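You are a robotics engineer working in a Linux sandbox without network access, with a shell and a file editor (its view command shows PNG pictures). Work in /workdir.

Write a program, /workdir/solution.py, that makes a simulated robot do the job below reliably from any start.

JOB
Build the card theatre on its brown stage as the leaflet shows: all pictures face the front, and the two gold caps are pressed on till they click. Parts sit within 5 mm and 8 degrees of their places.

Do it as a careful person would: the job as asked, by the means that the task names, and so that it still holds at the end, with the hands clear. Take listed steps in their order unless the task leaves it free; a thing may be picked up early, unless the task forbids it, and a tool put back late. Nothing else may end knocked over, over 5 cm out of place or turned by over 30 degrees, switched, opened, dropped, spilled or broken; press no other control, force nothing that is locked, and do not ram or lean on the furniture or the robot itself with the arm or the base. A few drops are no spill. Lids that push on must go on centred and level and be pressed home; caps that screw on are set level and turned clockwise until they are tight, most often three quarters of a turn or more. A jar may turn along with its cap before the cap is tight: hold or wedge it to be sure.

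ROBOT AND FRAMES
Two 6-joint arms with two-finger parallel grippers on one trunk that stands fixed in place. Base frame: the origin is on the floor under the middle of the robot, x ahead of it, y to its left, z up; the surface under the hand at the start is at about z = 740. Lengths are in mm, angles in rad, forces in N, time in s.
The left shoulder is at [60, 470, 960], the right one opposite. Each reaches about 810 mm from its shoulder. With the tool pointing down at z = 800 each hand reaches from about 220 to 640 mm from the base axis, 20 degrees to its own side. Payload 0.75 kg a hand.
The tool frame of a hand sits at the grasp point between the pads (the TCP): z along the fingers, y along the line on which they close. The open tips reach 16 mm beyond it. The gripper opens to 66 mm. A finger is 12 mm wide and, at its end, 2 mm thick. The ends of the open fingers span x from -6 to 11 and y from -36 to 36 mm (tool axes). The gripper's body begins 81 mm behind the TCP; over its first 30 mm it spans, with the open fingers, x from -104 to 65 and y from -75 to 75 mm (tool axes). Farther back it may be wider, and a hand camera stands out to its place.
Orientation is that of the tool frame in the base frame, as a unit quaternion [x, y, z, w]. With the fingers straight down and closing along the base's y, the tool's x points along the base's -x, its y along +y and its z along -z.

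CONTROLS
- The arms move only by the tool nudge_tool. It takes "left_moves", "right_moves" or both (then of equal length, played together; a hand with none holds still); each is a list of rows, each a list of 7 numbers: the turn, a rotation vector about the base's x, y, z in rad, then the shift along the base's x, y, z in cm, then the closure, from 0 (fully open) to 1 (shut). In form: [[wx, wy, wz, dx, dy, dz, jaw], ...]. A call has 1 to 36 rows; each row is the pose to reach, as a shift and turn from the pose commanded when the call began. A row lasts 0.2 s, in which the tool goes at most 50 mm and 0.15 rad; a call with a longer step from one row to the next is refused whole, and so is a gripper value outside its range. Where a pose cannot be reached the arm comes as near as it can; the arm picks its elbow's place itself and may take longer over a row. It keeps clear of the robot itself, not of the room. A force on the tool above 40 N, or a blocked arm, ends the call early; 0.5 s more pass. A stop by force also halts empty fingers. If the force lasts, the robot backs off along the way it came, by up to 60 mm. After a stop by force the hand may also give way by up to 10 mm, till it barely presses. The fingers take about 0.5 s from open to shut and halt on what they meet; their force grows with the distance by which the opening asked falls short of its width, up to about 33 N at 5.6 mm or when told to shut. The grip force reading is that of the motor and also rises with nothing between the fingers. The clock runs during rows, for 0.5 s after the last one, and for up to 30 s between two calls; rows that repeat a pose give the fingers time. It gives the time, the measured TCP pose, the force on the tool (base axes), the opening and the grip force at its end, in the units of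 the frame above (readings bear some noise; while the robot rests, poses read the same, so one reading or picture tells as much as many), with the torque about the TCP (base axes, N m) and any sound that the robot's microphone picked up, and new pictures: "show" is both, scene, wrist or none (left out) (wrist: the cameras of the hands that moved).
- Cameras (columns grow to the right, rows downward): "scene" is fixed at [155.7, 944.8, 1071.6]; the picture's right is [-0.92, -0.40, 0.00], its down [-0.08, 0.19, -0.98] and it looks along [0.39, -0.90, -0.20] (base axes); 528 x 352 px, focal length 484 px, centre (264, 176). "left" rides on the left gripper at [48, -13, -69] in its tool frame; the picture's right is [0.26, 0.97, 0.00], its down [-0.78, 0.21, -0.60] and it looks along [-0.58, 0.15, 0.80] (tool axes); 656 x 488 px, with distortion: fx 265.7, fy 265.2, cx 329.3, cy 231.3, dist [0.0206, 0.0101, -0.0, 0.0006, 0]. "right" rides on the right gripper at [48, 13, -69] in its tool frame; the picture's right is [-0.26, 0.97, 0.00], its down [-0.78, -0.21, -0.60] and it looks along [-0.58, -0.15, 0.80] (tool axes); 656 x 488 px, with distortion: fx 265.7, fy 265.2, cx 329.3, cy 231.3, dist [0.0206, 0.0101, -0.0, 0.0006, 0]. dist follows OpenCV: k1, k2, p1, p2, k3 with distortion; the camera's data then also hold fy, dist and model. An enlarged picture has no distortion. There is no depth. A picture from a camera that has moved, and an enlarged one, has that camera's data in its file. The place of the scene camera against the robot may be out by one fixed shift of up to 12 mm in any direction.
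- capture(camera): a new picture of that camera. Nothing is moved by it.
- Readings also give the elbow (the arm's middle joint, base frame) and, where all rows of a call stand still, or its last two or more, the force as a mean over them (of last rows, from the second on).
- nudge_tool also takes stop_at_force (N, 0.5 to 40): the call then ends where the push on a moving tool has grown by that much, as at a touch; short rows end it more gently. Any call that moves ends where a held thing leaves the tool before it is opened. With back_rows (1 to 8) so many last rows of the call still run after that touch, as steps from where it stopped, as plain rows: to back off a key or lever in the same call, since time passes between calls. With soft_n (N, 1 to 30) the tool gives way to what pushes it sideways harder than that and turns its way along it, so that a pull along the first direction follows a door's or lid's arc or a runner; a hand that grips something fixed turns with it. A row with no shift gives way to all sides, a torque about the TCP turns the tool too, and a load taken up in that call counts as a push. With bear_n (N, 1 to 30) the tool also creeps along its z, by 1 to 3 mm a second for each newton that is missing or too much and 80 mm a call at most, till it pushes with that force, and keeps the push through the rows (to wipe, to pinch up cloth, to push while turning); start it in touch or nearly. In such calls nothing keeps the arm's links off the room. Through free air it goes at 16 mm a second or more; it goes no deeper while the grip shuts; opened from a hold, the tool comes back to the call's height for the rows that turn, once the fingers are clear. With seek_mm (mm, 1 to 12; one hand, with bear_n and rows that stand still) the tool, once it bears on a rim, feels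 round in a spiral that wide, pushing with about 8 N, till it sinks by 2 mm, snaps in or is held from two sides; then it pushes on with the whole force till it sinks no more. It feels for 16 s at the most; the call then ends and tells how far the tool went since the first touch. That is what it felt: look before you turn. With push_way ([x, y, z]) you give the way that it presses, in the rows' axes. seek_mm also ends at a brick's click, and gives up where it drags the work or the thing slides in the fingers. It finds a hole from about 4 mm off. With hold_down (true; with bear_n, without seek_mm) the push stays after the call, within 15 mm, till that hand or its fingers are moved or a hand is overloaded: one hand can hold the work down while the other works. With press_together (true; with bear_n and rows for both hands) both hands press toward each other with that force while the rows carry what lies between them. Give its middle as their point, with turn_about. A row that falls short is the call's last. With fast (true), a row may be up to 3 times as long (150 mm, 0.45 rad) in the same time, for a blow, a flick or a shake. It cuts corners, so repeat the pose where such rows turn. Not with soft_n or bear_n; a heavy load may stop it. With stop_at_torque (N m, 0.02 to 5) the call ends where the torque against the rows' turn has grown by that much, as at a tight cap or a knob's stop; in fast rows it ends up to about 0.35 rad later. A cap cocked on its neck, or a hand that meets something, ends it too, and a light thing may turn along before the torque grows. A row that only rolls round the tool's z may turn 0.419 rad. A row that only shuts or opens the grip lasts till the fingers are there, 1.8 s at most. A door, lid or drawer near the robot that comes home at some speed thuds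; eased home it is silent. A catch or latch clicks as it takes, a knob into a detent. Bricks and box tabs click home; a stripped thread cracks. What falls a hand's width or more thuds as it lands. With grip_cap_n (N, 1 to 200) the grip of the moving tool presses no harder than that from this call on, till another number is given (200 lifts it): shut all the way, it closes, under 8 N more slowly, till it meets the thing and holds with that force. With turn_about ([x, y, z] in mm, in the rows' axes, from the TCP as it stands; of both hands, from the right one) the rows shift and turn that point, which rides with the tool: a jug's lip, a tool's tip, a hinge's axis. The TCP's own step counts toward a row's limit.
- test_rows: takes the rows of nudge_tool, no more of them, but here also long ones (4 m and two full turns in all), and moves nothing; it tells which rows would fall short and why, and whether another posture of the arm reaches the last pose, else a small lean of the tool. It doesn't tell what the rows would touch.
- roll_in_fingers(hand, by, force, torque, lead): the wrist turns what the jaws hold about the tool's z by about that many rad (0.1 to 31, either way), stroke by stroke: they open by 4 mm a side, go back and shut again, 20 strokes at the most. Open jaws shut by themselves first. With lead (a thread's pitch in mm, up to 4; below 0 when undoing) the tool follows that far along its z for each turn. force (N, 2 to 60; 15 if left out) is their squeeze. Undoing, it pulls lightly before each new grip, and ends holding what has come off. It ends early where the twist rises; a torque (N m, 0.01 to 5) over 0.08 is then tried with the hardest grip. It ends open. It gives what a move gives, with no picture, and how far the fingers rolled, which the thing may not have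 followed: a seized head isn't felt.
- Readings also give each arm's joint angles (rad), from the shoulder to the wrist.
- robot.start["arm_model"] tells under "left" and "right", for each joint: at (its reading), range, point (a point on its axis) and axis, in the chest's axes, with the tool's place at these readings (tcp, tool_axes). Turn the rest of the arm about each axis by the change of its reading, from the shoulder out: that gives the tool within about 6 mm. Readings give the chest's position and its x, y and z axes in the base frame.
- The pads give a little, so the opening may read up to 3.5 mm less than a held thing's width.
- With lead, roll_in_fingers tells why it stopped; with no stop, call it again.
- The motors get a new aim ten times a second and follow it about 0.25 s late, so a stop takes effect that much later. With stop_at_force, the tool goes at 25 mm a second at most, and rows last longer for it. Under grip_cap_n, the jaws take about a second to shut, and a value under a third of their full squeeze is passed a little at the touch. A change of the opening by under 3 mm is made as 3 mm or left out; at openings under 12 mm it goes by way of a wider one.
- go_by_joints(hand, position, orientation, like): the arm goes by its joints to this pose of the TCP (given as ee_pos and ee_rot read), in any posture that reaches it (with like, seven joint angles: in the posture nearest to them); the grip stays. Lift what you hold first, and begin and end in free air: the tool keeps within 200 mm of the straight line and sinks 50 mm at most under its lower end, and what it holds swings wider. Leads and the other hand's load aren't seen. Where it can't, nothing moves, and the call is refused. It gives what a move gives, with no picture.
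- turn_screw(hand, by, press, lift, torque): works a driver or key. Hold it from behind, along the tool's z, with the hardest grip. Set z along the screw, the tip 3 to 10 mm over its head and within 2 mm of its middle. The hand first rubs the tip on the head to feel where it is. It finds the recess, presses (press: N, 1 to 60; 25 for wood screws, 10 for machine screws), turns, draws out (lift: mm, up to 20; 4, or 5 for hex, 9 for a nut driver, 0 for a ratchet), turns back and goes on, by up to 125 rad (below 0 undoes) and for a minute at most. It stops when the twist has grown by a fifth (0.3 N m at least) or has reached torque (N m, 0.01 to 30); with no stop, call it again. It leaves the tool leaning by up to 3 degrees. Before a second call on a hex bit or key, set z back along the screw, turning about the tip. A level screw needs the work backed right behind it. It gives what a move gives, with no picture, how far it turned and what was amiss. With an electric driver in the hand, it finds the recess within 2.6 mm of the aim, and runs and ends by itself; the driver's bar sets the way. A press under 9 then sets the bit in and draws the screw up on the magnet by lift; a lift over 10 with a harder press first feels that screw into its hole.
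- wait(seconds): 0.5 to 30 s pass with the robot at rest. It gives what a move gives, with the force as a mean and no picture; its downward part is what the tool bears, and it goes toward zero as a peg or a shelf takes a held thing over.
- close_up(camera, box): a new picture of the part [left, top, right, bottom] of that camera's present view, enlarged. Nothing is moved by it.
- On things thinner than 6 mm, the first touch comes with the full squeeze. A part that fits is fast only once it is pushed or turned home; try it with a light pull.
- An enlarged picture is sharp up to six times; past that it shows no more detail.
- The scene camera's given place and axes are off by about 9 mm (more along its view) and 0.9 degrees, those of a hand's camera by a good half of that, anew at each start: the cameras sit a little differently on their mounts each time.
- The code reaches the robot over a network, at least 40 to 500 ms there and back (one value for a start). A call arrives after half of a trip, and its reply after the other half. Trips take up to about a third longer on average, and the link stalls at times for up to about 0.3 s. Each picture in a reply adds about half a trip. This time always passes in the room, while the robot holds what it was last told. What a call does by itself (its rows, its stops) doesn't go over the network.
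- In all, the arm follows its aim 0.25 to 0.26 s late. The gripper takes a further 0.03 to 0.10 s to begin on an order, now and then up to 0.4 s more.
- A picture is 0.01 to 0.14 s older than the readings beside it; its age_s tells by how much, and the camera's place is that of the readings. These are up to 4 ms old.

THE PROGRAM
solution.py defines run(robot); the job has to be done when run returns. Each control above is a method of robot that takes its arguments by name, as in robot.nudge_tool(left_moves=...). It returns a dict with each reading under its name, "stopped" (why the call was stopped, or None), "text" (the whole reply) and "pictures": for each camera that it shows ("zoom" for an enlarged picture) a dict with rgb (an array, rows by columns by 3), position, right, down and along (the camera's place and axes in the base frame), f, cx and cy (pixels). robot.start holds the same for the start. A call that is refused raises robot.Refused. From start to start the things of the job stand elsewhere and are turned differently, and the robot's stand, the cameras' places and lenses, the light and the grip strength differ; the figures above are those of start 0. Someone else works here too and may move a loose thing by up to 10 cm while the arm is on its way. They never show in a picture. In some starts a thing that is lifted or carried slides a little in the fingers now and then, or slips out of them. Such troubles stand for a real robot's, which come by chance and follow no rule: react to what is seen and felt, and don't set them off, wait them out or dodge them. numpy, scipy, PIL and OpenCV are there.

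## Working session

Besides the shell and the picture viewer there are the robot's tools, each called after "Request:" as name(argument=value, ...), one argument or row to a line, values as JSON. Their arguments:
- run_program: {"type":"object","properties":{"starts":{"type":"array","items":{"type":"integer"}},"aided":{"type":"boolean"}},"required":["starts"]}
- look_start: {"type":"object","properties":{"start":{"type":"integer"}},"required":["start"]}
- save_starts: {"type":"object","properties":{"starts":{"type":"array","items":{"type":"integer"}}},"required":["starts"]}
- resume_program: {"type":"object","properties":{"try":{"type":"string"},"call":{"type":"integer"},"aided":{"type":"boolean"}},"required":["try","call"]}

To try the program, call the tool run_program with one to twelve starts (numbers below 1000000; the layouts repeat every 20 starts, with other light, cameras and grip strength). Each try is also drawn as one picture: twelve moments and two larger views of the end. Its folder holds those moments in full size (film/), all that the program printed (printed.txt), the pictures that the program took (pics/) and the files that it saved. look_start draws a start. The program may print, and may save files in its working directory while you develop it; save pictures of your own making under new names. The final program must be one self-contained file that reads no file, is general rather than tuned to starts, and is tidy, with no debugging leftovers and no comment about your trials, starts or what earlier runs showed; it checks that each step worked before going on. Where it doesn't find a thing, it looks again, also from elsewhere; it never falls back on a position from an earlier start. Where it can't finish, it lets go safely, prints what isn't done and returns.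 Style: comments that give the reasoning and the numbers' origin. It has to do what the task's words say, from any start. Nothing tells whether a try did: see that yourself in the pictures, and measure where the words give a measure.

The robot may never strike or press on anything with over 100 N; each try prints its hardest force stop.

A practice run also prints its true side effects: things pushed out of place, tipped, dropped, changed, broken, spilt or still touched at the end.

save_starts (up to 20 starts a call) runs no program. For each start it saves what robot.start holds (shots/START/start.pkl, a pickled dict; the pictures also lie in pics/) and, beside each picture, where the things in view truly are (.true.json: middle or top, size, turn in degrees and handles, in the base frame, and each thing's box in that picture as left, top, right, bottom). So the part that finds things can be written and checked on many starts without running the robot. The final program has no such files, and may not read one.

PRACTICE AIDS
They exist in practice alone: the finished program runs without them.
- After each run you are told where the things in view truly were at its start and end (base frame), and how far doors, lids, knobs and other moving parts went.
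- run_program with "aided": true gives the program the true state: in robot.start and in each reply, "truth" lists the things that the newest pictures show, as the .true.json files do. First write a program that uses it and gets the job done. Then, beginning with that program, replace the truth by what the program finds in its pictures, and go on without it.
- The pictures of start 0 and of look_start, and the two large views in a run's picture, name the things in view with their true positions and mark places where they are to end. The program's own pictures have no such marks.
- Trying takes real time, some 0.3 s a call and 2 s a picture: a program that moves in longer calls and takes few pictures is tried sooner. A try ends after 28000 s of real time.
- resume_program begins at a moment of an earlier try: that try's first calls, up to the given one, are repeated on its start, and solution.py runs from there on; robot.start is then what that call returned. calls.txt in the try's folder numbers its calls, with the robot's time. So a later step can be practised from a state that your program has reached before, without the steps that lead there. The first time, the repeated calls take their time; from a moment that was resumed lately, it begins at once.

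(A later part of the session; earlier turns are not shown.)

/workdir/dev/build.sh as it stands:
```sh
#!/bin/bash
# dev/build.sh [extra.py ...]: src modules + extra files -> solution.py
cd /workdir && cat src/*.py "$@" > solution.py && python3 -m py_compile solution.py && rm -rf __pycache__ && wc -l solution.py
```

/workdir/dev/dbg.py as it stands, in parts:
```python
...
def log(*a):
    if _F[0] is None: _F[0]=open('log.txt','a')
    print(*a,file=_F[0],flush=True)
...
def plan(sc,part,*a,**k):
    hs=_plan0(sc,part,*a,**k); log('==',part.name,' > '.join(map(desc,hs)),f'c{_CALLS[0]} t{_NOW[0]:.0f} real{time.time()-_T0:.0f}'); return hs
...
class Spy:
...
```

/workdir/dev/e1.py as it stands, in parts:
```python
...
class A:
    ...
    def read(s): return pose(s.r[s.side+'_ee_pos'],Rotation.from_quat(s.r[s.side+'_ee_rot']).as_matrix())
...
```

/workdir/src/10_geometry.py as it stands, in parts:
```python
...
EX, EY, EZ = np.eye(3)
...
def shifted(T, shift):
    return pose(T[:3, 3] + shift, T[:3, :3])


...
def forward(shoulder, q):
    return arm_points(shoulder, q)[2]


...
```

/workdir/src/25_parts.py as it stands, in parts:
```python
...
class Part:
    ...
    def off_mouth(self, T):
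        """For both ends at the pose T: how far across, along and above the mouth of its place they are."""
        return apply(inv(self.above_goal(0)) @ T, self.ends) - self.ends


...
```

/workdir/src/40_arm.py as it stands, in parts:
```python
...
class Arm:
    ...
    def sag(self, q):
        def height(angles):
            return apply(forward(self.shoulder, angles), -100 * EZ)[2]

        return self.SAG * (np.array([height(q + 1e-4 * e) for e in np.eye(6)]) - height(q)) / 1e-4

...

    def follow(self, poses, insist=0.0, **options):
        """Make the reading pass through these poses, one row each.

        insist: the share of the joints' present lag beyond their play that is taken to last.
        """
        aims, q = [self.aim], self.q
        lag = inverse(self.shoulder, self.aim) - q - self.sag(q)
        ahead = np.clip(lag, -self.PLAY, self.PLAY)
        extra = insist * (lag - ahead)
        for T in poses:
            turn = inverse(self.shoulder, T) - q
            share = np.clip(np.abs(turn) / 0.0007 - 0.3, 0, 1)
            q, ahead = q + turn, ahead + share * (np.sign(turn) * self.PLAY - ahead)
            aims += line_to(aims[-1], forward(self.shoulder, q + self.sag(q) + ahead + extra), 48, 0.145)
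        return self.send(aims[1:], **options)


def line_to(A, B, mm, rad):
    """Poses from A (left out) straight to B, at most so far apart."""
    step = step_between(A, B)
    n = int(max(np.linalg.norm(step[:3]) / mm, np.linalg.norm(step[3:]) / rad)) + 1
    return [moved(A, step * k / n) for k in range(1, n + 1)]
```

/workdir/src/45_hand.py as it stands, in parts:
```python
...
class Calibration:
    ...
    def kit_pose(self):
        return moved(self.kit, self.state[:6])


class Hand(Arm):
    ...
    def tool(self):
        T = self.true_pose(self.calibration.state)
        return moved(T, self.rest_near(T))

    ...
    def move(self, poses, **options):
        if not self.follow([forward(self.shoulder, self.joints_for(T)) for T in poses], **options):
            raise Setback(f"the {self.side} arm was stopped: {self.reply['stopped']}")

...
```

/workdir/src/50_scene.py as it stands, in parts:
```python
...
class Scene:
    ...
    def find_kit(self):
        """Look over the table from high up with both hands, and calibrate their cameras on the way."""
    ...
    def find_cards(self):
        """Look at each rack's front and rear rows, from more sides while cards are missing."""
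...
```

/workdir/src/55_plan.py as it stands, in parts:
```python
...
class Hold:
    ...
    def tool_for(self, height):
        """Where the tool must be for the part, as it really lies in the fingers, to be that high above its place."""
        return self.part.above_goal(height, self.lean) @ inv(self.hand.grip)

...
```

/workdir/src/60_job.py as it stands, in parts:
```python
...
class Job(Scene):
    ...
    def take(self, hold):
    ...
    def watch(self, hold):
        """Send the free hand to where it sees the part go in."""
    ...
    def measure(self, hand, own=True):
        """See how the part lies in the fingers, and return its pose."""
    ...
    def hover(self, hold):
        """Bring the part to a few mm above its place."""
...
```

```bash
cd /workdir && grep -v " loc .* OK" runs/023_start6/log.txt | cut -c1-230 | head -64
```

```text
      rack left rail FOUND 0.66 46 0.78 [  0.  272.3   4.2] [ 0.1  3.9 -0. ]
      rack left reeds FOUND 0.40 151 0.95 [-55.  212.    4.1] [ 0.1  0.3 -0. ]
      rack blossom tree FOUND 0.87 123 0.95 [-55.  312.2   4.1] [-0.  -1.3  0.1]
      rack duck FOUND 0.68 73 0.94 [-110.   206.6    4. ] [ 0.  -0.   0.1]
      rack blue waves FOUND 0.22 71 0.87 [-110.1  318.     3.9] [0.  0.9 0. ]
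      rack backdrop FOUND 0.47 194 1.00 [110.  273.9   4.3] [ 0.2  0.7 -0.1]
      rack purple bunting FOUND 0.58 100 0.99 [ 55.1 272.6   4.4] [ 0.2  0.3 -0.1]
      rack right rail FOUND 0.63 43 0.68 [  -0.  -271.6    4. ] [-0.1  2.7  0.1]
      rack right reeds FOUND 0.39 160 0.96 [ -55.  -211.6    4. ] [ 0.   0.3 -0. ]
      rack autumn tree FOUND 0.70 131 0.98 [ -54.9 -311.5    4. ] [ 0.  -1.8  0. ]
      rack frog FOUND 0.63 67 0.86 [-110.1 -291.6    4. ] [-0.   0.1 -0. ]
      rack boat FOUND 0.48 57 0.90 [-110.  -351.8    4. ] [-0.  -0.1  0. ]
      rack teal waves FOUND 0.46 67 0.93 [-110.  -211.6    4. ] [-0.   0.6  0.1]
      rack arch FOUND 0.42 301 1.00 [ 110.  -271.5    3.9] [-0.   2.2  0.1]
      rack cream bunting FOUND 0.27 106 0.97 [  55.1 -271.7    4.2] [-0.  -2.2  0. ]
['right cap', 'left cap']
   cap #1 ev0.00 31 0.84 [-124.  -84.    0.] [-1.1  0.7 -0. ]
   cap #2 ev0.00 42 0.98 [-128.   80.    0.] [ 3.1  3.9 -0. ]
   cap #3 ev0.00 12 0.41 [-2.  20.  18.8] [-3.6 -1.6 -0. ]
== right cap r t0 (0,5) a0 L0 c17 t31 real31
     steer r True 1  [-1.   0.1 -0.8 -0.1  0.2 -0. ] s492 c22 t38 gap 36.0 F [7.5, 7.1, -3.2]
     steer r True 3  [-0.2  0.1 -0.  -0.1  0.  -0. ] s492 c26 t43 gap 36.0 F [7.7, 7.5, -2.9]
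     jaw r 0 [-0.7 -1.3  0.4 -0.3  0.1 -0. ] c27 t44 gap 0.0 F [2.6, 3.5, -3.6]
SETBACK the right hand missed the right cap c27 grasp < take < build < run < <module> < _run_code < _run_module_as_main

   cap #4 ev0.00 35 0.88 [-124.   84.    0.] [-1.1  0.  -0. ]
   cap #5 ev0.00 37 0.90 [-144.   -6.    0.] [ 2.5 -1.6 -0. ]
== left cap l t8 (0,5) a0 L0 c30 t48 real43
   cap #6 ev0.00 40 0.87 [-125.1   84.    -0. ] [ 0.2  0.1 -0.1]
     steer l True 0  [-0.4 -0.  -1.   0.  -0.1 -0.1] s496 c34 t56 gap 36.0 F [1.4, -0.6, 2.0]
     steer l True 4  [ 0.2 -0.6  0.2 -0.1 -0.2 -0.1] s493 c39 t63 gap 36.0 F [-3.1, 5.4, 1.8]
     jaw l 0 [ 0.9 -1.8 -0.4 -0.1 -0.3  0.1] c40 t64 gap 17.1 F [0.1, 1.2, 1.2]
SETBACK the right hand has no free way c41 travel < watch < build < run < <module> < _run_code < _run_module_as_main

     jaw l 20 [ 1.8 -2.6  3.1 -0.8 -0.5 -0.1] c42 t68 gap 20.2 F [3.9, -4.9, -4.1]
== blue waves l t32 (1,23) a0 L0 c43 t71 real60
   stand blue waves #8 ev0.33 53 0.82 [ 0.2 -0.7  0.2  0.   2.2 -0.1]
     steer l True 1  [ 0.  -0.8  0.8 -0.3 -0.3  0.1] s337 c48 t85 gap 15.1 F [-1.2, 0.0, -2.8]
     steer l False 4  [ 1.3  0.1  4.6  0.1 -0.4  0.1] s337 c53 t91 gap 15.1 F [0.7, -0.6, -2.7]
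     jaw l 0 [ 0.6 -0.4  0.5 -0.  -0.1 -0.1] c54 t92 gap 1.3 F [-1.1, 0.2, -0.5]
     jaw r 66.0 [ 0.2 -0.4 -1.2 -0.  -0.2  0.2] c57 t101 gap 65.5 F [1.9, 1.2, 1.0]
   held #9 ev0.39 90 0.58 chg [-2.2  1.5 -0.3 -2.2  0.4  1.5] off [ 2.2 -2.5 90.9  1.9 -2.5 90.1] rot [ 0.4 -2.4 -0.2] c62 t112 gap 1.3 F [-10.1, 8.6, -1.2]
     steer l True 0 [ 1.8  0.1 16.7  1.7  0.1 16.6] [ 1.8  0.1  0.7  0.1  0.  -0.1] s566 c63 t118 gap 1.3 F [1.7, -1.9, 2.8]
   held #10 ev0.53 136 0.91 chg [ 1.  -0.3  0.9 -0.3 -0.3 -1.3] off [-3.1 -1.3  6.7 -0.9 -1.2  7.5] rot [-0.4  0.1  1.3] c67 t121 gap 1.3 F [1.2, -1.2, 2.5]
     steer l True 1 [0.2 0.6 3.3 0.1 0.6 3.3] [ 0.   0.6  0.3 -0.  -0.1 -0. ] s566 c68 t124 gap 1.3 F [-10.3, 7.2, 2.0]
     steer l False 3 [ 2.7 -2.8 -0.8  3.4 -2.8  0.7] [ 2.7 -2.1  5.8 -0.9 -0.4  0.4] s567 c71 t127 gap 1.3 F [1.5, -1.5, 8.4]
     steer l True 4 [0.1 0.8 2.2 0.3 0.8 2.2] [ 0.2  0.8 -0.8  0.   0.   0.1] s566 c75 t132 gap 1.3 F [3.3, -3.6, 0.7]
     steer l False 3 [ 2.1 -3.  -0.9  2.3 -3.   0.4] [ 1.8 -2.5  5.7 -0.7 -0.5  0.1] s567 c78 t135 gap 1.3 F [7.2, -4.3, 6.8]
     steer l True 2 [0.4 0.5 2.8 0.4 0.5 2.6] [ 0.3  0.4 -0.3  0.1 -0.2 -0.1] s566 c80 t137 gap 1.3 F [0.6, -0.2, -4.5]
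     steer l False 3 [ 2.1 -1.6 -0.9  2.8 -1.6  0.2] [ 2.2 -1.1  5.6 -0.7 -0.2  0.4] s566 c83 t140 gap 1.3 F [-2.2, 2.7, 6.5]
     steer l False 4 [ 3.9 -3.4 -1.4  4.1 -3.4  0.3] [ 3.4 -2.6 11.8 -1.  -0.8  0.1] s567 c87 t144 gap 1.3 F [-3.3, 6.2, 14.5]
   held #11 ev0.63 115 0.90 chg [ 0.2  0.3 -0.5 -1.1  1.   0.1] off [ 3.9 -2.7  0.   5.  -2.7  0.3] rot [-0.1 -1.7  0.7] c90 t146 gap 1.3 F [-2.3, 2.9, 14.6]
   held #12 ev0.59 137 0.91 chg [-0.  -0.3  0.3  0.1 -0.5 -0.3] off [ 3.7 -4.5  5.5  4.6 -4.5  6.3] rot [-0.5 -1.6  0.6] c94 t150 gap 1.3 F [1.0, 0.2, -3.3]
     steer l True 8 [-0.6 -0.5  3.5 -0.2 -0.5  3.6] [-0.3 -0.5  0.5 -0.   0.1  0.2] s569 c102 t160 gap 1.3 F [-0.5, -0.1, 0.6]
     steer l False 3 [ 1.6 -2.  -0.4  2.1 -2.   0.7] [ 1.7 -1.5  6.1 -0.6 -0.1  0.3] s569 c105 t163 gap 1.3 F [-9.7, 9.5, 8.6]
     steer l True 4 [-0.4 -0.6  2.6 -0.6 -0.6  2.4] [-0.6 -0.7 -0.5  0.1 -0.1 -0.1] s569 c109 t168 gap 1.3 F [1.5, -1.2, 2.4]
     steer l True 1 [-0.9 -0.7 -6.2 -0.9 -0.7 -6.3] [-1.  -0.8 -0.3  0.1 -0.   0. ] s568 c110 t169 gap 1.3 F [1.7, -1.9, 3.0]
     steer l True 1 [ -0.3  -0.3 -13.3  -0.6  -0.3 -13.4] [-0.3 -0.4 -0.8  0.1  0.1 -0.2] s569 c111 t170 gap 1.3 F [-11.1, 9.4, 2.6]
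   held #13 ev0.58 61 0.82 chg [-0.2  0.1 -0.4  0.3 -1.1  0.2] off [  0.1  -0.6 -13.8  -0.6  -0.6 -11.9] rot [-1.1  0.4 -0.4] c114 t171 gap 1.3 F [-11.0, 7.5, 2.9]
     jaw l 15.0 [ 0.5 -0.2  0.4 -0.1 -0.1  0. ] c115 t174 gap 15.3 F [-6.8, 5.4, 2.0]
  BUILT blue waves #14 ev0.68 75 0.80 [ 0.1 -0.3  0.2  0.   0.3 -0.1] c118
== teal waves r t32 (-9,28) a0 L1 c118 t177 real166
SETBACK the right hand has no free way c118 travel < take < build < run < <module> < _run_code < _run_module_as_main
```

View /workdir/runs/023_start17/film.png

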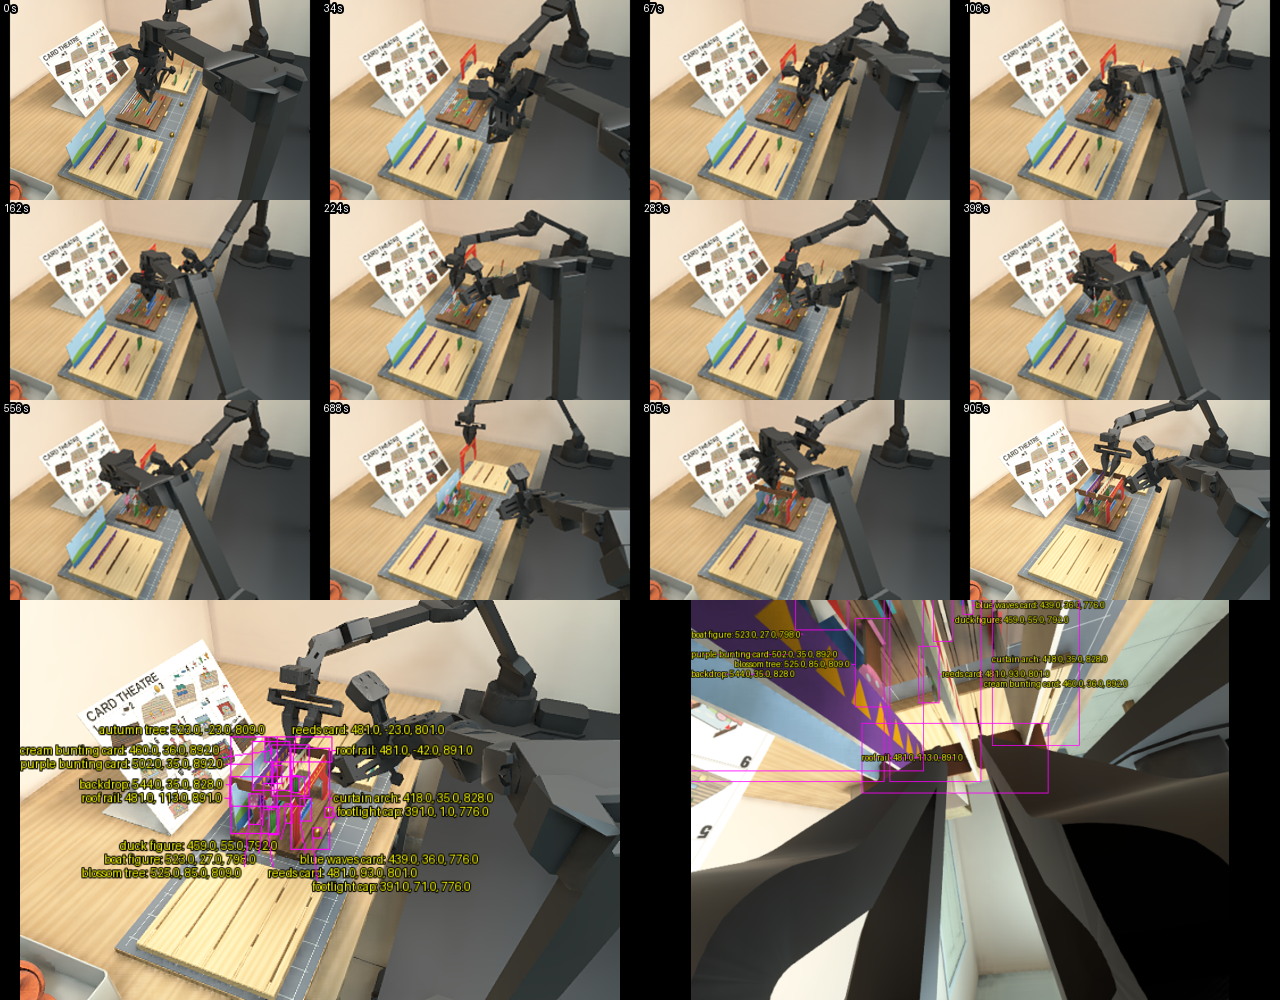

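```bash
cd /workdir && for r in 6 17; do grep -E "^==|SETBACK|BUILT|!!" runs/023_start$r/log.txt | cut -c1-150 | sed 's/< run.*//'; echo; done
```

```text
== right cap r t0 (0,5) a0 L0 c17 t31 real31
SETBACK the right hand missed the right cap c27 grasp < take < build 
== left cap l t8 (0,5) a0 L0 c30 t48 real43
SETBACK the right hand has no free way c41 travel < watch < build 
== blue waves l t32 (1,23) a0 L0 c43 t71 real60
  BUILT blue waves #14 ev0.68 75 0.80 [ 0.1 -0.3  0.2  0.   0.3 -0.1] c118
== teal waves r t32 (-9,28) a0 L1 c118 t177 real166
SETBACK the right hand has no free way c118 travel < take < build 
== boat r t40 (1,55) a0 L3 c118 t177 real167
SETBACK the right hand has no free way c118 travel < take < build 
== frog r t32 (-3,37) a0 L0 c118 t177 real168
SETBACK the right hand has no free way c118 travel < take < build 
== duck l t40 (-0,35) a0 L0 c118 t177 real169
  BUILT duck #19 ev0.71 92 0.98 [-0.5 -0.   0.1  0.2  0.4  0.3] c158
== left reeds l t24 (4,55) a0 L0 c158 t238 real223
  BUILT left reeds #24 ev0.52 269 1.00 [-0.   0.7  0.1  0.1  2.4 -0.1] c187
== right reeds r t24 (7,47) a0 L0 c187 t284 real263
  BUILT right reeds #29 ev0.49 306 0.99 [-0.  -0.7  0.3 -0.2 -0.4  0.2] c219
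== autumn tree r t48 (-4,63) a0 L0 c219 t334 real311
  BUILT autumn tree #36 ev0.79 218 0.99 [ 0.   0.8 -0.3  0.1 -0.1  0.3] c281
== blossom tree l t56 (3,79) a0 L0 c281 t417 real391
  BUILT blossom tree #41 ev0.83 220 1.00 [-0.4  0.7 -0.2  0.   0.7  0.1] c319
== backdrop l t56 (27,122) a0 L3 c319 t476 real441
  BUILT backdrop #48 ev0.67 467 0.94 [ 0.2 -0.3 -0.   0.  -3.  -0. ] c363
== arch r t40 (1,123) a0 L0 c363 t546 real503
  BUILT arch #57 ev0.71 787 0.97 [-0.3  0.   0.1  0.  -2.2  0.1] c459
== right rail r t24 (3,21) a0 L0 c459 t670 real631
  BUILT right rail #65 ev0.87 201 0.95 [-5.1  0.8 -0.4  5.4 -0.3  0.2] c488
== left rail l t32 (-10,21) a0 L0 c488 t719 real677
  BUILT left rail #75 ev0.96 196 0.92 [ 6.2 -0.4  0.1 -4.7 -0.2 -0.3] c522
== purple bunting l t56 (15,29) a0 L0 c522 t774 real725
  BUILT purple bunting #84 ev0.72 491 0.97 [ 6.1 -0.1 -1.7 -0.   0.  -0.3] c553
== cream bunting r t40 (-14,26) a0 L0 c553 t824 real769
  BUILT cream bunting #91 ev0.75 403 0.82 [ 4.   0.6 -0.3  0.2  3.9  0.4] c583

== right cap r t0 (0,5) a0 L0 c17 t28 real29
    !! c42 59.5 None ['heard: snap']
  BUILT right cap #6 ev0.68 75 1.00 [ 0.   0.9  0.3  0.4  3.4 -0. ] c47
== left cap l t0 (0,5) a0 L0 c50 t68 real69
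    !! c87 120.2 None ['heard: snap']
  BUILT left cap #13 ev0.51 60 0.94 [ 0.   1.3  0.7  0.2 -2.8  0. ] c92
== blue waves l t0 (21,22) a0 L0 c92 t126 real139
  BUILT blue waves #19 ev0.69 79 0.84 [ 0.   0.1  0.3 -0.1 -0.4  0. ] c129
== teal waves l t48 (10,28) a0 L0 c129 t180 real188
SETBACK the left hand has no free way c129 travel < take < build 
== boat r t32 (-1,44) a0 L2 c129 t180 real190
  BUILT boat #25 ev0.85 126 0.97 [ 0.2 -0.3 -0.3 -0.2 -0.9 -0.2] c173
== frog r t24 (4,40) a0 L0 c173 t247 real249
  BUILT frog #30 ev0.71 119 0.96 [-0.2  0.3 -0.3 -0.1 -0.2 -0.3] c216
== duck l t8 (3,32) a0 L0 c216 t301 real300
  BUILT duck #36 ev0.75 89 1.00 [-0.3  0.5 -0.4 -0.2 -1.2  0.1] c247
== left reeds l t8 (2,51) a0 L0 c247 t346 real342
  BUILT left reeds #42 ev0.46 271 0.98 [ 0.   0.6  0.3  0.2 -0.4 -0.2] c286
== right reeds r t16 (-6,39) a0 L0 c286 t399 real393
  BUILT right reeds #48 ev0.52 245 1.00 [ 0.  -0.2 -0.   0.3  0.3  0.1] c317
== autumn tree r t32 (-6,64) a0 L0 c317 t445 real440
  BUILT autumn tree #54 ev0.78 218 0.99 [ 0.2 -0.3 -0.4  0.  -0.2  0.3] c346
== blossom tree l t24 (3,69) a0 L0 c346 t489 real481
  BUILT blossom tree #64 ev0.88 214 0.98 [-0.2 -0.  -0.3 -0.1  2.2 -0.1] c392
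== backdrop l t48 (22,119) a0 L0 c392 t556 real540
  BUILT backdrop #77 ev0.75 440 0.90 [-1.5 -1.   0.8 -0.1 -1.2 -0.1] c489
== arch r t24 (-1,114) a0 L0 c489 t668 real666
  BUILT arch #82 ev0.75 793 0.97 [-0.1  0.4 -0.2 -0.  -1.4  0. ] c522
== right rail r t24 (3,21) a0 L0 c522 t717 real714
  BUILT right rail #89 ev0.77 200 0.95 [-2.   0.6 -0.2  5.2 -0.3 -0. ] c554
== left rail l t0 (6,20) a0 L0 c554 t765 real760
  BUILT left rail #100 ev0.88 206 0.98 [-1.5 -0.4 -0.5  0.2 -0.1 -0. ] c584
== purple bunting l t40 (14,26) a0 L0 c584 t814 real810
  BUILT purple bunting #108 ev0.70 493 0.97 [-3.5 -0.5 -1.5 -0.1 -0.  -0.1] c615
== cream bunting r t40 (-14,26) a0 L0 c615 t859 real866
  BUILT cream bunting #115 ev0.75 387 0.80 [-2.5  0.9  0.2  0.4  3.1  0.3] c645
```

```bash
cd /workdir && sed -n '/== right cap/,/== left cap/p' runs/023_start17/log.txt | cut -c1-330
```

```text
== right cap r t0 (0,5) a0 L0 c17 t28 real29
      loc r OK f266 n1 525 0.83 [ 0.5  0.6  0.6  0.1 -0.   0.1] 
   cap #3 ev0.00 55 0.95 [-125.3  -83.3   -0. ] [ 0.5 -0.2 -0.1]
     steer r True 0  [ 0.6  0.1 -0.4  0.1  0.   0.3] s499 c21 t34 gap 36.0 F [0.3, 2.3, 2.8]
     steer r True 4  [ 0.  -0.5 -0.8 -0.1  0.1  0.4] s497 c26 t39 gap 36.0 F [-4.9, -7.1, 1.6]
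     jaw r 0 [-0.4 -0.8 -0.8 -0.5  0.2  0.2] c27 t40 gap 17.2 F [-5.7, -9.1, 2.9]
     jaw l 66.0 [ 0.1 -1.2  0.5  0.  -0.2 -0.3] c30 t46 gap 66.0 F [-1.1, 6.0, 2.9]
      loc l OK f266 n1 913 0.72 [-1.1  0.6 -0.  -0.5  0.2 -0.2] 
      loc l OK f1066 n1 737 0.96 [-0.8 -0.1  0.   0.1  0.   0.1] 
   held #4 ev0.59 20 0.95 chg [ 0.7 -1.4 -1.3  0.1  4.5  0. ] off [-1.5 -0.6 25.9 -1.5 -0.6 25.9] rot [0.3 4.5 0.3] c35 t50 gap 17.2 F [-9.1, -12.1, 0.9]
     steer r True 0 [-0.5  0.2 14.8 -0.5  0.2 14.8] [-0.5  0.3 -1.2 -0.1 -0.   0.1] s568 c36 t52 gap 17.2 F [9.3, 14.7, -2.5]
      loc l OK f1066 n1 592 0.91 [-0.  -0.1 -0.1 -0.  -0.  -0.1] 
      loc r OK f266 n1 405 0.91 [-0.1  0.5  0.3 -0.  -0.1  0.1] 
   held #5 ev0.68 41 0.80 chg [-1.2 -0.2  1.6 -0.   3.5  0. ] off [ 0.1 -0.5  3.5  0.1 -0.5  3.5] rot [-0.4  3.6  0.2] c40 t54 gap 17.2 F [-3.1, -4.1, 2.0]
     steer r True 0 [ 0.1 -0.5  3.5  0.1 -0.5  3.5] [ 1.3 -0.3  0.4 -0.4  3.6  0.2] s567 c40 t54 gap 17.2 F [-3.1, -4.1, 2.0]
     steer r True 1 [ 0.4  0.  -6.1  0.4  0.  -6.1] [ 0.5  0.  -1.1  0.   0.2 -0.1] s559 c41 t56 gap 17.2 F [9.1, 12.7, -3.2]
    !! c42 59.5 None ['heard: snap']
     jaw r 36.0 [-0.8  0.5  0.3  0.2  0.2 -0.1] c44 t62 gap 36.0 F [-2.4, -3.7, -0.3]
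      loc l OK f1066 n1 590 0.87 [-0.4  0.2 -0.3 -0.2  0.  -0. ] 
  BUILT right cap #6 ev0.68 75 1.00 [ 0.   0.9  0.3  0.4  3.4 -0. ] c47
      loc l OK f266 n1 784 0.76 [ 1.9  0.1 -0.3 -0.2  0.3 -0.1] 
   cap #7 ev0.00 28 0.85 [-142.  104.    0.] [-0.2 -0.4 -0. ]
== left cap l t0 (0,5) a0 L0 c50 t68 real69
```

```bash
cd /workdir && (sed -n '/== backdrop/,/== arch/p' runs/023_start17/log.txt; sed -n '/== arch/,/== right rail/p' runs/023_start6/log.txt) | grep -v "loc .* OK" | sed 's/ gap [0-9.]* F.*//; s/  */ /g' | cut -c1-150
```

```text
== backdrop l t48 (22,119) a0 L0 c392 t556 real540
 stand backdrop #65 ev0.18 250 0.95 [-0.7 -3.5 -0.3 -0.3 -2.8 0.1]
 steer l True 0 [ 0.6 -0.3 -0.3 -0.1 -0.1 -0. ] s516 c396 t567
 steer l True 1 [-0. -0.5 -0.7 -0.1 -0.1 0. ] s510 c398 t570
 jaw l 0 [ 0.1 0. -0.1 0. -0.2 -0.1] c399 t571
 jaw r 66.0 [-0.6 -0.6 -0. -0. 0.1 -0. ] c402 t577
 held #66 ev0.73 515 0.87 chg [ 0. -0.4 0.1 1.5 0.2 -2.2] off [ -6.8 -0.4 109.9 -5.8 -0.4 109.2] rot [0.3 2.6 0.4] c407 t586
 steer l True 0 [ 0.8 -0.4 16.6 1.1 -0.4 16.5] [ 0.8 -0.5 0.6 0. -0.1 0.1] s563 c408 t590
 held #68 ev0.74 431 0.89 chg [ 0.1 0.2 -0.2 0.1 -0. 0.1] off [-0.2 -0.9 7.4 -0.8 -0.9 7.1] rot [ 0.1 0.1 -0.2] c412 t593
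 steer l True 8 [ 0.1 0.3 3. -0.3 0.3 2.7] [ 0. 0.1 -0.1 0.1 0. -0.1] s561 c420 t602
 steer l False 3 [ 2.6 -2.9 -0.7 3.9 -2.9 1.8] [ 2.3 -0.8 6. -0.9 -0.3 0.4] s559 c423 t604
 steer l True 5 [-0.3 0. 3.2 -0.6 0. 3.2] [-0.2 0.1 0.2 -0. 0.1 -0.1] s560 c428 t609
 steer l False 3 [ 1.5 -2.7 -0.5 1.7 -2.6 0.8] [ 0.9 -1.5 5.9 -0.5 -0.3 0.1] s560 c431 t612
 steer l True 3 [0. 0.4 1.9 0.3 0.4 1.5] [ 0.5 0.1 -1.3 0.1 0.2 0.1] s561 c434 t615
 steer l False 3 [ 1.5 -1.7 -0.8 2.7 -1.7 1.2] [ 1.8 0. 5.8 -0.7 -0. 0.5] s559 c437 t617
 steer l False 4 [ 3.8 -3. -1.2 5. -3. 1.8] [ 2.9 -0.5 12.2 -1.1 -0.6 0.4] s559 c441 t621
 held #70 ev0.67 427 0.90 chg [-0.2 -0.4 -0.2 1.1 1.2 -0.7] off [ 1.4 -1.3 0.3 1.6 -1.3 0.4] rot [-0. 0.6 0.1] c444 t622
 held #71 ev0.66 428 0.88 chg [ 0.9 0.1 -0.8 -1. -0.2 0.8] off [ 2.8 -2.3 5.8 3.8 -2.3 6.1] rot [-0.1 -0.3 0.4] c448 t627
 steer l True 2 [0.6 0.7 3.8 0.3 0.7 3.3] [ 0. 0.3 0.6 0.2 -0.2 -0.1] s559 c450 t630
 steer l False 3 [ 3.3 -2.1 -0.4 4.5 -2.1 1.8] [ 2.6 -0.2 6.3 -0.8 -0.5 0.4] s558 c453 t632
 steer l True 2 [-0.1 -0.4 1.5 -0.5 -0.4 1.2] [-0.4 -0.7 -1.6 0.1 -0.1 -0.1] s559 c455 t634
 steer l False 3 [ 0.6 -2.9 -0.2 1.7 -2.8 1.8] [ 0.8 -1.1 6.4 -0.7 -0.1 0.4] s558 c458 t637
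 steer l True 5 [-0.2 0.8 4. -0.4 0.8 3.6] [-0.3 0.5 0.9 0.1 0. -0.1] s559 c463 t642
 steer l False 3 [-0. -2.9 -0.4 0.6 -2.9 1.5] [ 0.2 -1.3 6.2 -0.7 0. 0.2] s558 c466 t645
 steer l False 4 [ 2.2 -4.6 -0.8 2.6 -4.5 2.5] [ 1.3 -1.8 12.7 -1.2 -0.4 0.1] s558 c470 t649
 held #73 ev0.76 424 0.90 chg [-0.4 0. 0.1 -0. 1.1 -0.2] off [ 2.2 -2.5 0.2 2.9 -2.5 0.4] rot [-0.1 -0.4 0.3] c473 t650
 held #74 ev0.70 432 0.87 chg [ 0.5 0. -0.6 -0.1 0. 0.3] off [ 2.1 -2.5 6.3 2.8 -2.5 6.1] rot [ 0.1 -0.7 0.3] c477 t654
 steer l True 1 [-0.1 -1.2 3.4 -0.3 -1.2 3.9] [-0.2 -0.8 0.6 -0.2 -0. -0.1] s558 c478 t656
 steer l True 1 [ 0. -0.3 -6.4 0.1 -0.3 -5.7] [ 0. 0.2 -0.2 -0.2 -0. 0. ] s556 c479 t657
 steer l True 1 [ 0.1 -0.6 -12.3 0.8 -0.6 -11.9] [-0.1 -0.2 0.3 -0.1 -0.2 0.2] s555 c480 t658
 held #76 ev0.76 393 0.90 chg [-0.6 -0.2 0. 0.7 -0.2 -0.3] off [ -1.4 -1.2 -12.8 -1.7 -1.2 -12. ] rot [-0.3 0.5 -0.1] c483 t659
 jaw l 15.0 [-1.4 -0.1 -3.4 0.1 0.5 -0.2] c484 t662
 BUILT backdrop #77 ev0.75 440 0.90 [-1.5 -1. 0.8 -0.1 -1.2 -0.1] c489
== arch r t24 (-1,114) a0 L0 c489 t668 real666
== arch r t40 (1,123) a0 L0 c363 t546 real503
 stand arch #49 ev0.33 405 0.99 [-0.4 0.2 0. -0.1 0.1 -0.1]
 steer r True 1 [ 0.5 -1.3 0.4 -0.1 -0. -0.2] s575 c368 t556
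 steer r True 3 [ 0.3 -0.2 0.6 -0.1 0.1 -0.3] s571 c372 t562
 jaw r 0 [-0.7 -0. 0.3 -0. 0.1 0.1] c373 t563
 jaw l 66.0 [-0.4 -0. -1.2 0.4 -0.1 -0.3] c376 t572
 held #50 ev0.74 703 0.96 chg [ 0.3 0.9 0. -0.1 0.1 0.2] off [-2.4 1.3 36.8 -2.4 1.3 37.1] rot [-0.1 0.1 -0. ] c381 t584
 steer r True 0 [ 0.1 -0.2 15.2 1.3 -0.2 15.6] [ 0.9 0.1 -0.6 -0.1 0. 0.4] s534 c382 t586
 held #51 ev0.75 779 0.98 chg [-1.2 -0.5 -1. -0. 0.1 0. ] off [0.6 0.5 5.4 0. 0.5 5.8] rot [-0.1 0.1 -0.2] c386 t589
 steer r True 1 [-0.2 0.9 3.4 0.5 0.9 2.7] [-0. 0.4 -0. 0.2 -0.1 0.2] s529 c387 t592
 steer r False 3 [ 4.1 2.5 0.8 3.2 2.5 -1.5] [ 2.8 0.9 5.5 0.7 -0.4 -0.3] s528 c390 t595
 steer r True 2 [-0.2 0.6 3.4 -0.1 0.6 3.5] [ 0. 0.7 0.4 -0. 0.1 0. ] s530 c392 t597
 steer r False 3 [ 2.5 2.8 0.7 1.3 2.8 -1.5] [ 1.6 1.2 5.5 0.7 -0.1 -0.4] s528 c395 t601
 steer r True 8 [-0.2 -1.1 1.4 0.2 -1.1 2.2] [-0. -0.5 -1.1 -0.2 -0. 0.1] s529 c403 t609
 steer r False 3 [ 1.7 2. 0.6 1.2 2. -1.4] [ 1. 0.6 5.5 0.6 -0.2 -0.2] s527 c406 t612
 steer r False 4 [ 5.9 3.7 1.2 3.8 3.8 -2.5] [ 3.3 1. 11.7 1.1 -0.6 -0.7] s527 c410 t616
 held #52 ev0.75 778 0.97 chg [ 1.1 0.3 0.7 -1.3 1.1 0.3] off [ 2.6 1. -0.3 1.8 1. -0.1] rot [-0. 0.6 -0.2] c413 t618
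 held #53 ev0.79 784 0.97 chg [ 0.1 0.1 0.2 1. -0.2 -0.4] off [4.7 2.8 8.5 3.4 2.8 8.1] rot [ 0.1 -0.6 -0.4] c417 t622
 steer r True 3 [ 0.4 -0. 2.6 -0.6 -0. 2.7] [ 0.4 0. -0.3 -0. 0.2 -0.3] s527 c420 t628
 steer r False 3 [ 3. 3. 1.1 2.3 3. -1.1] [ 1.5 1.4 5.9 0.7 -0.5 -0.2] s526 c423 t631
 steer r True 3 [0.5 0.8 4.5 0.3 0.8 4.2] [ 0.2 0.5 1.4 0.1 -0.1 -0.1] s527 c426 t634
 steer r False 3 [ 2.6 3.4 1.2 2.1 3.4 -0.9] [ 1.7 1.8 6. 0.7 -0.2 -0.2] s527 c429 t637
 steer r True 2 [-0.2 1.2 2.2 -0.2 1.2 2.7] [-0. 1.6 -0.5 -0.2 0.1 -0. ] s528 c431 t639
 steer r False 3 [ 2.1 3.3 1.1 2.6 3.3 -1. ] [ 1.1 1.7 5.9 0.7 -0.6 0.2] s526 c434 t642
 steer r False 4 [ 5.8 4.9 1.7 3.8 4.9 -2.2] [ 3.4 2. 12.1 1.2 -0.6 -0.6] s525 c438 t647
 held #54 ev0.77 786 0.98 chg [-0.1 -0.1 -0.4 -0.6 1.2 0.2] off [ 3.3 1.9 -0.2 2.2 1.9 -0.1] rot [-0. 0.1 -0.3] c441 t648
 held #55 ev0.74 793 0.97 chg [ 0.1 0.1 0.1 0.7 -0.2 -0.2] off [4.2 3.3 8.5 2.7 3.3 8.1] rot [ 0.1 -0.6 -0.5] c445 t653
 steer r True 3 [-0.1 0.7 3.6 -0.5 0.7 3.3] [-0.4 0.5 0.4 0.1 -0.1 -0.1] s525 c448 t658
 steer r True 1 [ 0.4 0.3 -5.2 0.3 0.3 -5.3] [ 0.1 0.2 0.7 0. -0.1 -0. ] s524 c449 t659
 steer r True 1 [ 0.8 -0.1 -12.6 0. -0.1 -12.3] [ 0.6 0.1 0. -0.1 0.1 -0.2] s523 c450 t660
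 held #56 ev0.78 731 0.97 chg [-0.2 -0.1 -0.4 -0.4 0. 0.1] off [ -0.3 -0.2 -13.2 -0.5 -0.2 -12.9] rot [-0.1 0.4 -0.1] c453 t661
 jaw r 15.0 [-0.1 -0.3 -0.9 -0. -0. 0.1] c454 t664
 BUILT arch #57 ev0.71 787 0.97 [-0.3 0. 0.1 0. -2.2 0.1] c459
== right rail r t24 (3,21) a0 L0 c459 t670 real631
```

```bash
cd /workdir && sed -n '/== backdrop/,/== arch/p' runs/023_start17/log.txt | grep "loc " | cut -c1-100 | head -8; python3 - <<'EOF'
s=open('src/40_arm.py').read()
s=s.replace("def follow(self, poses, insist=0.0, **options):","def follow(self, poses, insist=0.0, brace=0, **options):")
s=s.replace('''            q, ahead = q + turn, ahead + share * (np.sign(turn) * self.PLAY - ahead)
            aims += line_to(aims[-1], forward(self.shoulder, q + self.sag(q) + ahead + extra), 48, 0.145)
''','''            ahead = ahead + share * (np.sign(turn) * self.PLAY - ahead)
            for q in [q] * brace + [q + turn]:
                aims += line_to(aims[-1], forward(self.shoulder, q + self.sag(q) + ahead + extra), 48, 0.145)
''')
open('src/40_arm.py','w').write(s)
EOF
cat > dev/e11.py <<'EOF'
def run(robot):
    job=Job(Spy(robot)); job.find_kit(); job.find_cards()
    xy=tuple(int(v) for v in np.round((job.calibration.kit_pose()[:2,3]-[0,35])/50)*50+[0,35])
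    name={(500,-15):'arch',(450,35):'backdrop',(400,-65):'blue waves',(500,-115):'teal waves',(550,85):'blue waves',(400,-115):'arch'}[xy]
    part=next(p for p in job.parts if p.name==name)
    hold=plan(job,part)[0]; hand=hold.hand
    job.take(hold); job.watch(hold); job.hover(hold)
    def off(): return part.off_mouth(hand.tool@hand.grip)
    R=[]
    for cyc in range(9):
      for strat in 'ABCDE':
        c0=_CALLS[0]; h={'A':3,'B':3,'C':3,'D':2,'E':2}[strat]; br=int(strat in 'DE'); tr=[]
        for k in range(10):
            if (np.abs(off()-h*EZ)<(.7,2,h-.8)).all(): break
            hand.move([hold.tool_for(h)],insist=.5,brace=br); tr.append(off()-h*EZ)
        o0=off(); n=_CALLS[0]-c0
        if strat=='A': hand.move([hold.tool_for(-5)],insist=.5)
        if strat in 'BD': hand.move([hold.tool_for(-5)],insist=.5,brace=1)
        if strat in 'CE':
            hand.move([hold.tool_for(-1.5)],insist=.5,brace=int(strat=='E'))
            o1=off(); hand.move([hold.tool_for(-5)],insist=.5)
        else: o1=off()
        o2=off(); ok=o2[:,2].max()<-2
        log('CYC',strat,n,ok,o0.ravel(),o1.ravel(),o2.ravel()); R.append((strat,n,ok,o0,o1,o2,tr))
        hand.move([shifted(hand.tool,(7-o2[:,2].min())*EZ)],brace=1)
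        hand.move([hold.tool_for(5)])
      if cyc%3==2: job.measure(hand)
    pickle.dump(R,open('R.pkl','wb'))
EOF
dev/build.sh dev/dbg.py dev/e11.py
```

```text
      loc l OK f266 n1 563 0.73 [-0.4 -1.2  0.2  0.  -0.  -0.2] 
      loc r OK f266 n1 415 0.86 [-0.4 -0.5  0.1  0.1 -0.1  0.1] 
      loc r OK f472 n1 319 0.83 [-0.2  0.4 -0.6 -0.  -0.1 -0.1] 
      loc r OK f739 n1 188 0.89 [ 0.  -0.1  0.4 -0.1  0.  -0. ] 
      loc l OK f266 n13 249 0.63 [-0.4 -0.5 -0.   0.   0.   0. ] #67
      loc r OK f758 n1 130 0.72 [-0.1 -0.1  0.2  0.   0.1  0. ] 
      loc l OK f266 n13 289 0.67 [-0.1 -0.3  0.2 -0.   0.   0. ] #69
      loc r OK f748 n1 159 0.80 [ 0.   0.1 -0.2  0.  -0.   0. ] 
1774 solution.py
```

Request:
run_program(
  starts=[6,17,9,5],
)

```text
start 6: the program ran to its end; ended at 442 s after 358 calls; force stops 0; side effects: th arch is still touched; picture: runs/024_start6/film.png
truly, at the start (base frame, mm): blue waves card middle [390.0, 302.0, 775.0], turned -90.0 degrees; teal waves card middle [390.0, -227.0, 779.0], turned -90.0 degrees; duck figure middle [390.0, 189.0, 790.0], turned -90.0 degrees; frog figure middle [390.0, -307.0, 787.0], turned -90.0 degrees; boat figure middle [390.0, -367.0, 797.0], turned -90.0 degrees; reeds card middle [445.0, 197.0, 800.0], turned -90.0 degrees; reeds card middle [445.0, -227.0, 800.0], turned -90.0 degrees; blossom tree middle [443.0, 297.0, 808.0], turned -90.0 degrees; autumn tree middle [443.0, -327.0, 808.0], turned -90.0 degrees; backdrop middle [608.0, 257.0, 827.0], turned -90.0 degrees; curtain arch middle [613.0, -287.0, 827.0], turned -90.0 degrees; roof rail middle [500.0, 257.0, 773.0], turned -90.0 degrees; roof rail middle [500.0, -287.0, 773.0], turned -90.0 degrees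; purple bunting card middle [555.0, 257.0, 779.0], turned -90.0 degrees; cream bunting card middle [555.0, -287.0, 779.0], turned -90.0 degrees; footlight cap middle [375.0, 69.0, 765.0], turned -90.0 degrees
truly, at the end (base frame, mm): blue waves card middle [390.0, 302.0, 775.0], turned -90.0 degrees; teal waves card middle [390.0, -227.0, 779.0], turned -90.0 degrees; duck figure middle [390.0, 189.0, 790.0], turned -90.0 degrees; frog figure middle [390.0, -307.0, 787.0], turned -90.0 degrees; boat figure middle [390.0, -367.0, 797.0], turned -90.0 degrees; reeds card middle [445.0, 197.0, 800.0], turned -90.0 degrees; reeds card middle [445.0, -227.0, 800.0], turned -90.0 degrees; blossom tree middle [443.0, 297.0, 808.0], turned -90.0 degrees; autumn tree middle [443.0, -327.0, 808.0], turned -90.0 degrees; backdrop middle [608.0, 257.0, 827.0], turned -90.0 degrees; curtain arch middle [468.0, -15.0, 849.0], turned -90.0 degrees; roof rail middle [500.0, 257.0, 773.0], turned -90.0 degrees; roof rail middle [500.0, -287.0, 773.0], turned -90.0 degrees; purple bunting card middle [555.0, 257.0, 779.0], turned -90.0 degrees; cream bunting card middle [555.0, -287.0, 779.0], turned -90.0 degrees; footlight cap middle [375.0, 69.0, 765.0], turned -90.0 degrees

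start 17: the program ran to its end; ended at 349 s after 318 calls; force stops 0; side effects: th backdrop is still touched; picture: runs/024_start17/film.png
truly, at the start (base frame, mm): blue waves card middle [340.0, 352.0, 775.0], turned -90.0 degrees; teal waves card middle [340.0, -177.0, 779.0], turned -90.0 degrees; duck figure middle [340.0, 239.0, 790.0], turned -90.0 degrees; frog figure middle [340.0, -257.0, 787.0], turned -90.0 degrees; boat figure middle [340.0, -317.0, 797.0], turned -90.0 degrees; reeds card middle [395.0, 247.0, 800.0], turned -90.0 degrees; reeds card middle [395.0, -177.0, 800.0], turned -90.0 degrees; blossom tree middle [393.0, 347.0, 808.0], turned -90.0 degrees; autumn tree middle [393.0, -277.0, 808.0], turned -90.0 degrees; backdrop middle [558.0, 307.0, 827.0], turned -90.0 degrees; curtain arch middle [563.0, -237.0, 827.0], turned -90.0 degrees; roof rail middle [450.0, 307.0, 773.0], turned -90.0 degrees; roof rail middle [450.0, -237.0, 773.0], turned -90.0 degrees; purple bunting card middle [505.0, 307.0, 779.0], turned -90.0 degrees; cream bunting card middle [505.0, -237.0, 779.0], turned -90.0 degrees; footlight cap middle [308.0, 139.0, 765.0], turned 68.0 degrees
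truly, at the end (base frame, mm): blue waves card middle [340.0, 352.0, 775.0], turned -90.0 degrees; teal waves card middle [340.0, -177.0, 779.0], turned -90.0 degrees; duck figure middle [340.0, 239.0, 790.0], turned -90.0 degrees; frog figure middle [340.0, -257.0, 787.0], turned -90.0 degrees; boat figure middle [340.0, -317.0, 797.0], turned -90.0 degrees; reeds card middle [395.0, 247.0, 800.0], turned -90.0 degrees; reeds card middle [395.0, -177.0, 800.0], turned -90.0 degrees; blossom tree middle [393.0, 347.0, 808.0], turned -90.0 degrees; autumn tree middle [393.0, -277.0, 808.0], turned -90.0 degrees; backdrop middle [544.0, 37.0, 847.0], turned -90.0 degrees; curtain arch middle [563.0, -237.0, 827.0], turned -90.0 degrees; roof rail middle [450.0, 307.0, 773.0], turned -90.0 degrees; roof rail middle [450.0, -237.0, 773.0], turned -90.0 degrees; purple bunting card middle [505.0, 307.0, 779.0], turned -90.0 degrees; cream bunting card middle [505.0, -237.0, 779.0], turned -90.0 degrees; footlight cap middle [308.0, 139.0, 765.0], turned 68.0 degrees

start 9: the program ran to its end; ended at 351 s after 306 calls; force stops 0; side effects: th wave front is still touched; picture: runs/024_start9/film.png
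truly, at the start (base frame, mm): blue waves card middle [290.0, 252.0, 775.0], turned -90.0 degrees; teal waves card middle [290.0, -277.0, 779.0], turned -90.0 degrees; duck figure middle [290.0, 139.0, 790.0], turned -90.0 degrees; frog figure middle [290.0, -357.0, 787.0], turned -90.0 degrees; boat figure middle [290.0, -417.0, 797.0], turned -90.0 degrees; reeds card middle [345.0, 147.0, 800.0], turned -90.0 degrees; reeds card middle [345.0, -277.0, 800.0], turned -90.0 degrees; blossom tree middle [343.0, 247.0, 808.0], turned -90.0 degrees; autumn tree middle [343.0, -377.0, 808.0], turned -90.0 degrees; backdrop middle [508.0, 207.0, 827.0], turned -90.0 degrees; curtain arch middle [513.0, -337.0, 827.0], turned -90.0 degrees; roof rail middle [400.0, 207.0, 773.0], turned -90.0 degrees; roof rail middle [400.0, -337.0, 773.0], turned -90.0 degrees; purple bunting card middle [455.0, 207.0, 779.0], turned -90.0 degrees; cream bunting card middle [455.0, -337.0, 779.0], turned -90.0 degrees; footlight cap middle [270.0, -38.0, 765.0], turned -38.0 degrees
truly, at the end (base frame, mm): blue waves card middle [389.0, -64.0, 797.0], turned -90.0 degrees; duck figure middle [290.0, 139.0, 790.0], turned -90.0 degrees; reeds card middle [345.0, 147.0, 800.0], turned -90.0 degrees; blossom tree middle [343.0, 247.0, 808.0], turned -90.0 degrees; autumn tree middle [343.0, -377.0, 808.0], turned -90.0 degrees; backdrop middle [508.0, 207.0, 827.0], turned -90.0 degrees; curtain arch middle [513.0, -337.0, 827.0], turned -90.0 degrees; roof rail middle [400.0, 207.0, 773.0], turned -90.0 degrees; roof rail middle [400.0, -337.0, 773.0], turned -90.0 degrees; purple bunting card middle [455.0, 207.0, 779.0], turned -90.0 degrees; cream bunting card middle [455.0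, -337.0, 779.0], turned -90.0 degrees; footlight cap middle [270.0, -38.0, 765.0], turned -38.0 degrees; footlight cap middle [275.0, -149.0, 765.0], turned -90.0 degrees; theatre stage middle [415.0, -64.0, 765.0], turned -90.0 degrees; theatre board middle [400.0, -65.0, 757.0], turned -90.0 degrees; theatre leaflet middle [698.0, -45.0, 873.0], turned -90.0 degrees

start 5: the program ran to its end; ended at 457 s after 386 calls; force stops 0; side effects: th wave back is still touched; picture: runs/024_start5/film.png
truly, at the start (base frame, mm): blue waves card middle [390.0, 202.0, 775.0], turned -90.0 degrees; teal waves card middle [390.0, -327.0, 779.0], turned -90.0 degrees; duck figure middle [390.0, 89.0, 790.0], turned -90.0 degrees; frog figure middle [390.0, -407.0, 787.0], turned -90.0 degrees; boat figure middle [390.0, -467.0, 797.0], turned -90.0 degrees; reeds card middle [445.0, 97.0, 800.0], turned -90.0 degrees; reeds card middle [445.0, -327.0, 800.0], turned -90.0 degrees; blossom tree middle [443.0, 197.0, 808.0], turned -90.0 degrees; autumn tree middle [443.0, -427.0, 808.0], turned -90.0 degrees; backdrop middle [608.0, 157.0, 827.0], turned -90.0 degrees; curtain arch middle [613.0, -387.0, 827.0], turned -90.0 degrees; roof rail middle [500.0, 157.0, 773.0], turned -90.0 degrees; roof rail middle [500.0, -387.0, 773.0], turned -90.0 degrees; purple bunting card middle [555.0, 157.0, 779.0], turned -90.0 degrees; cream bunting card middle [555.0, -387.0, 779.0], turned -90.0 degrees; footlight cap middle [375.0, -31.0, 765.0], turned -90.0 degrees
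truly, at the end (base frame, mm): teal waves card middle [549.0, -117.0, 798.0], turned -91.0 degrees; boat figure middle [390.0, -467.0, 797.0], turned -90.0 degrees; reeds card middle [445.0, -327.0, 800.0], turned -90.0 degrees; autumn tree middle [443.0, -427.0, 808.0], turned -90.0 degrees; backdrop middle [608.0, 157.0, 827.0], turned -90.0 degrees; curtain arch middle [613.0, -387.0, 827.0], turned -90.0 degrees; roof rail middle [500.0, -387.0, 773.0], turned -90.0 degrees; purple bunting card middle [555.0, 157.0, 779.0], turned -90.0 degrees; cream bunting card middle [555.0, -387.0, 779.0], turned -90.0 degrees; footlight cap middle [375.0, -31.0, 765.0], turned -90.0 degrees; footlight cap middle [375.0, -199.0, 765.0], turned -90.0 degrees; theatre stage middle [515.0, -115.0, 765.0], turned -90.0 degrees; theatre board middle [500.0, -115.0, 757.0], turned -90.0 degrees; theatre leaflet middle [844.0, -4.0, 873.0], turned -75.0 degrees
```

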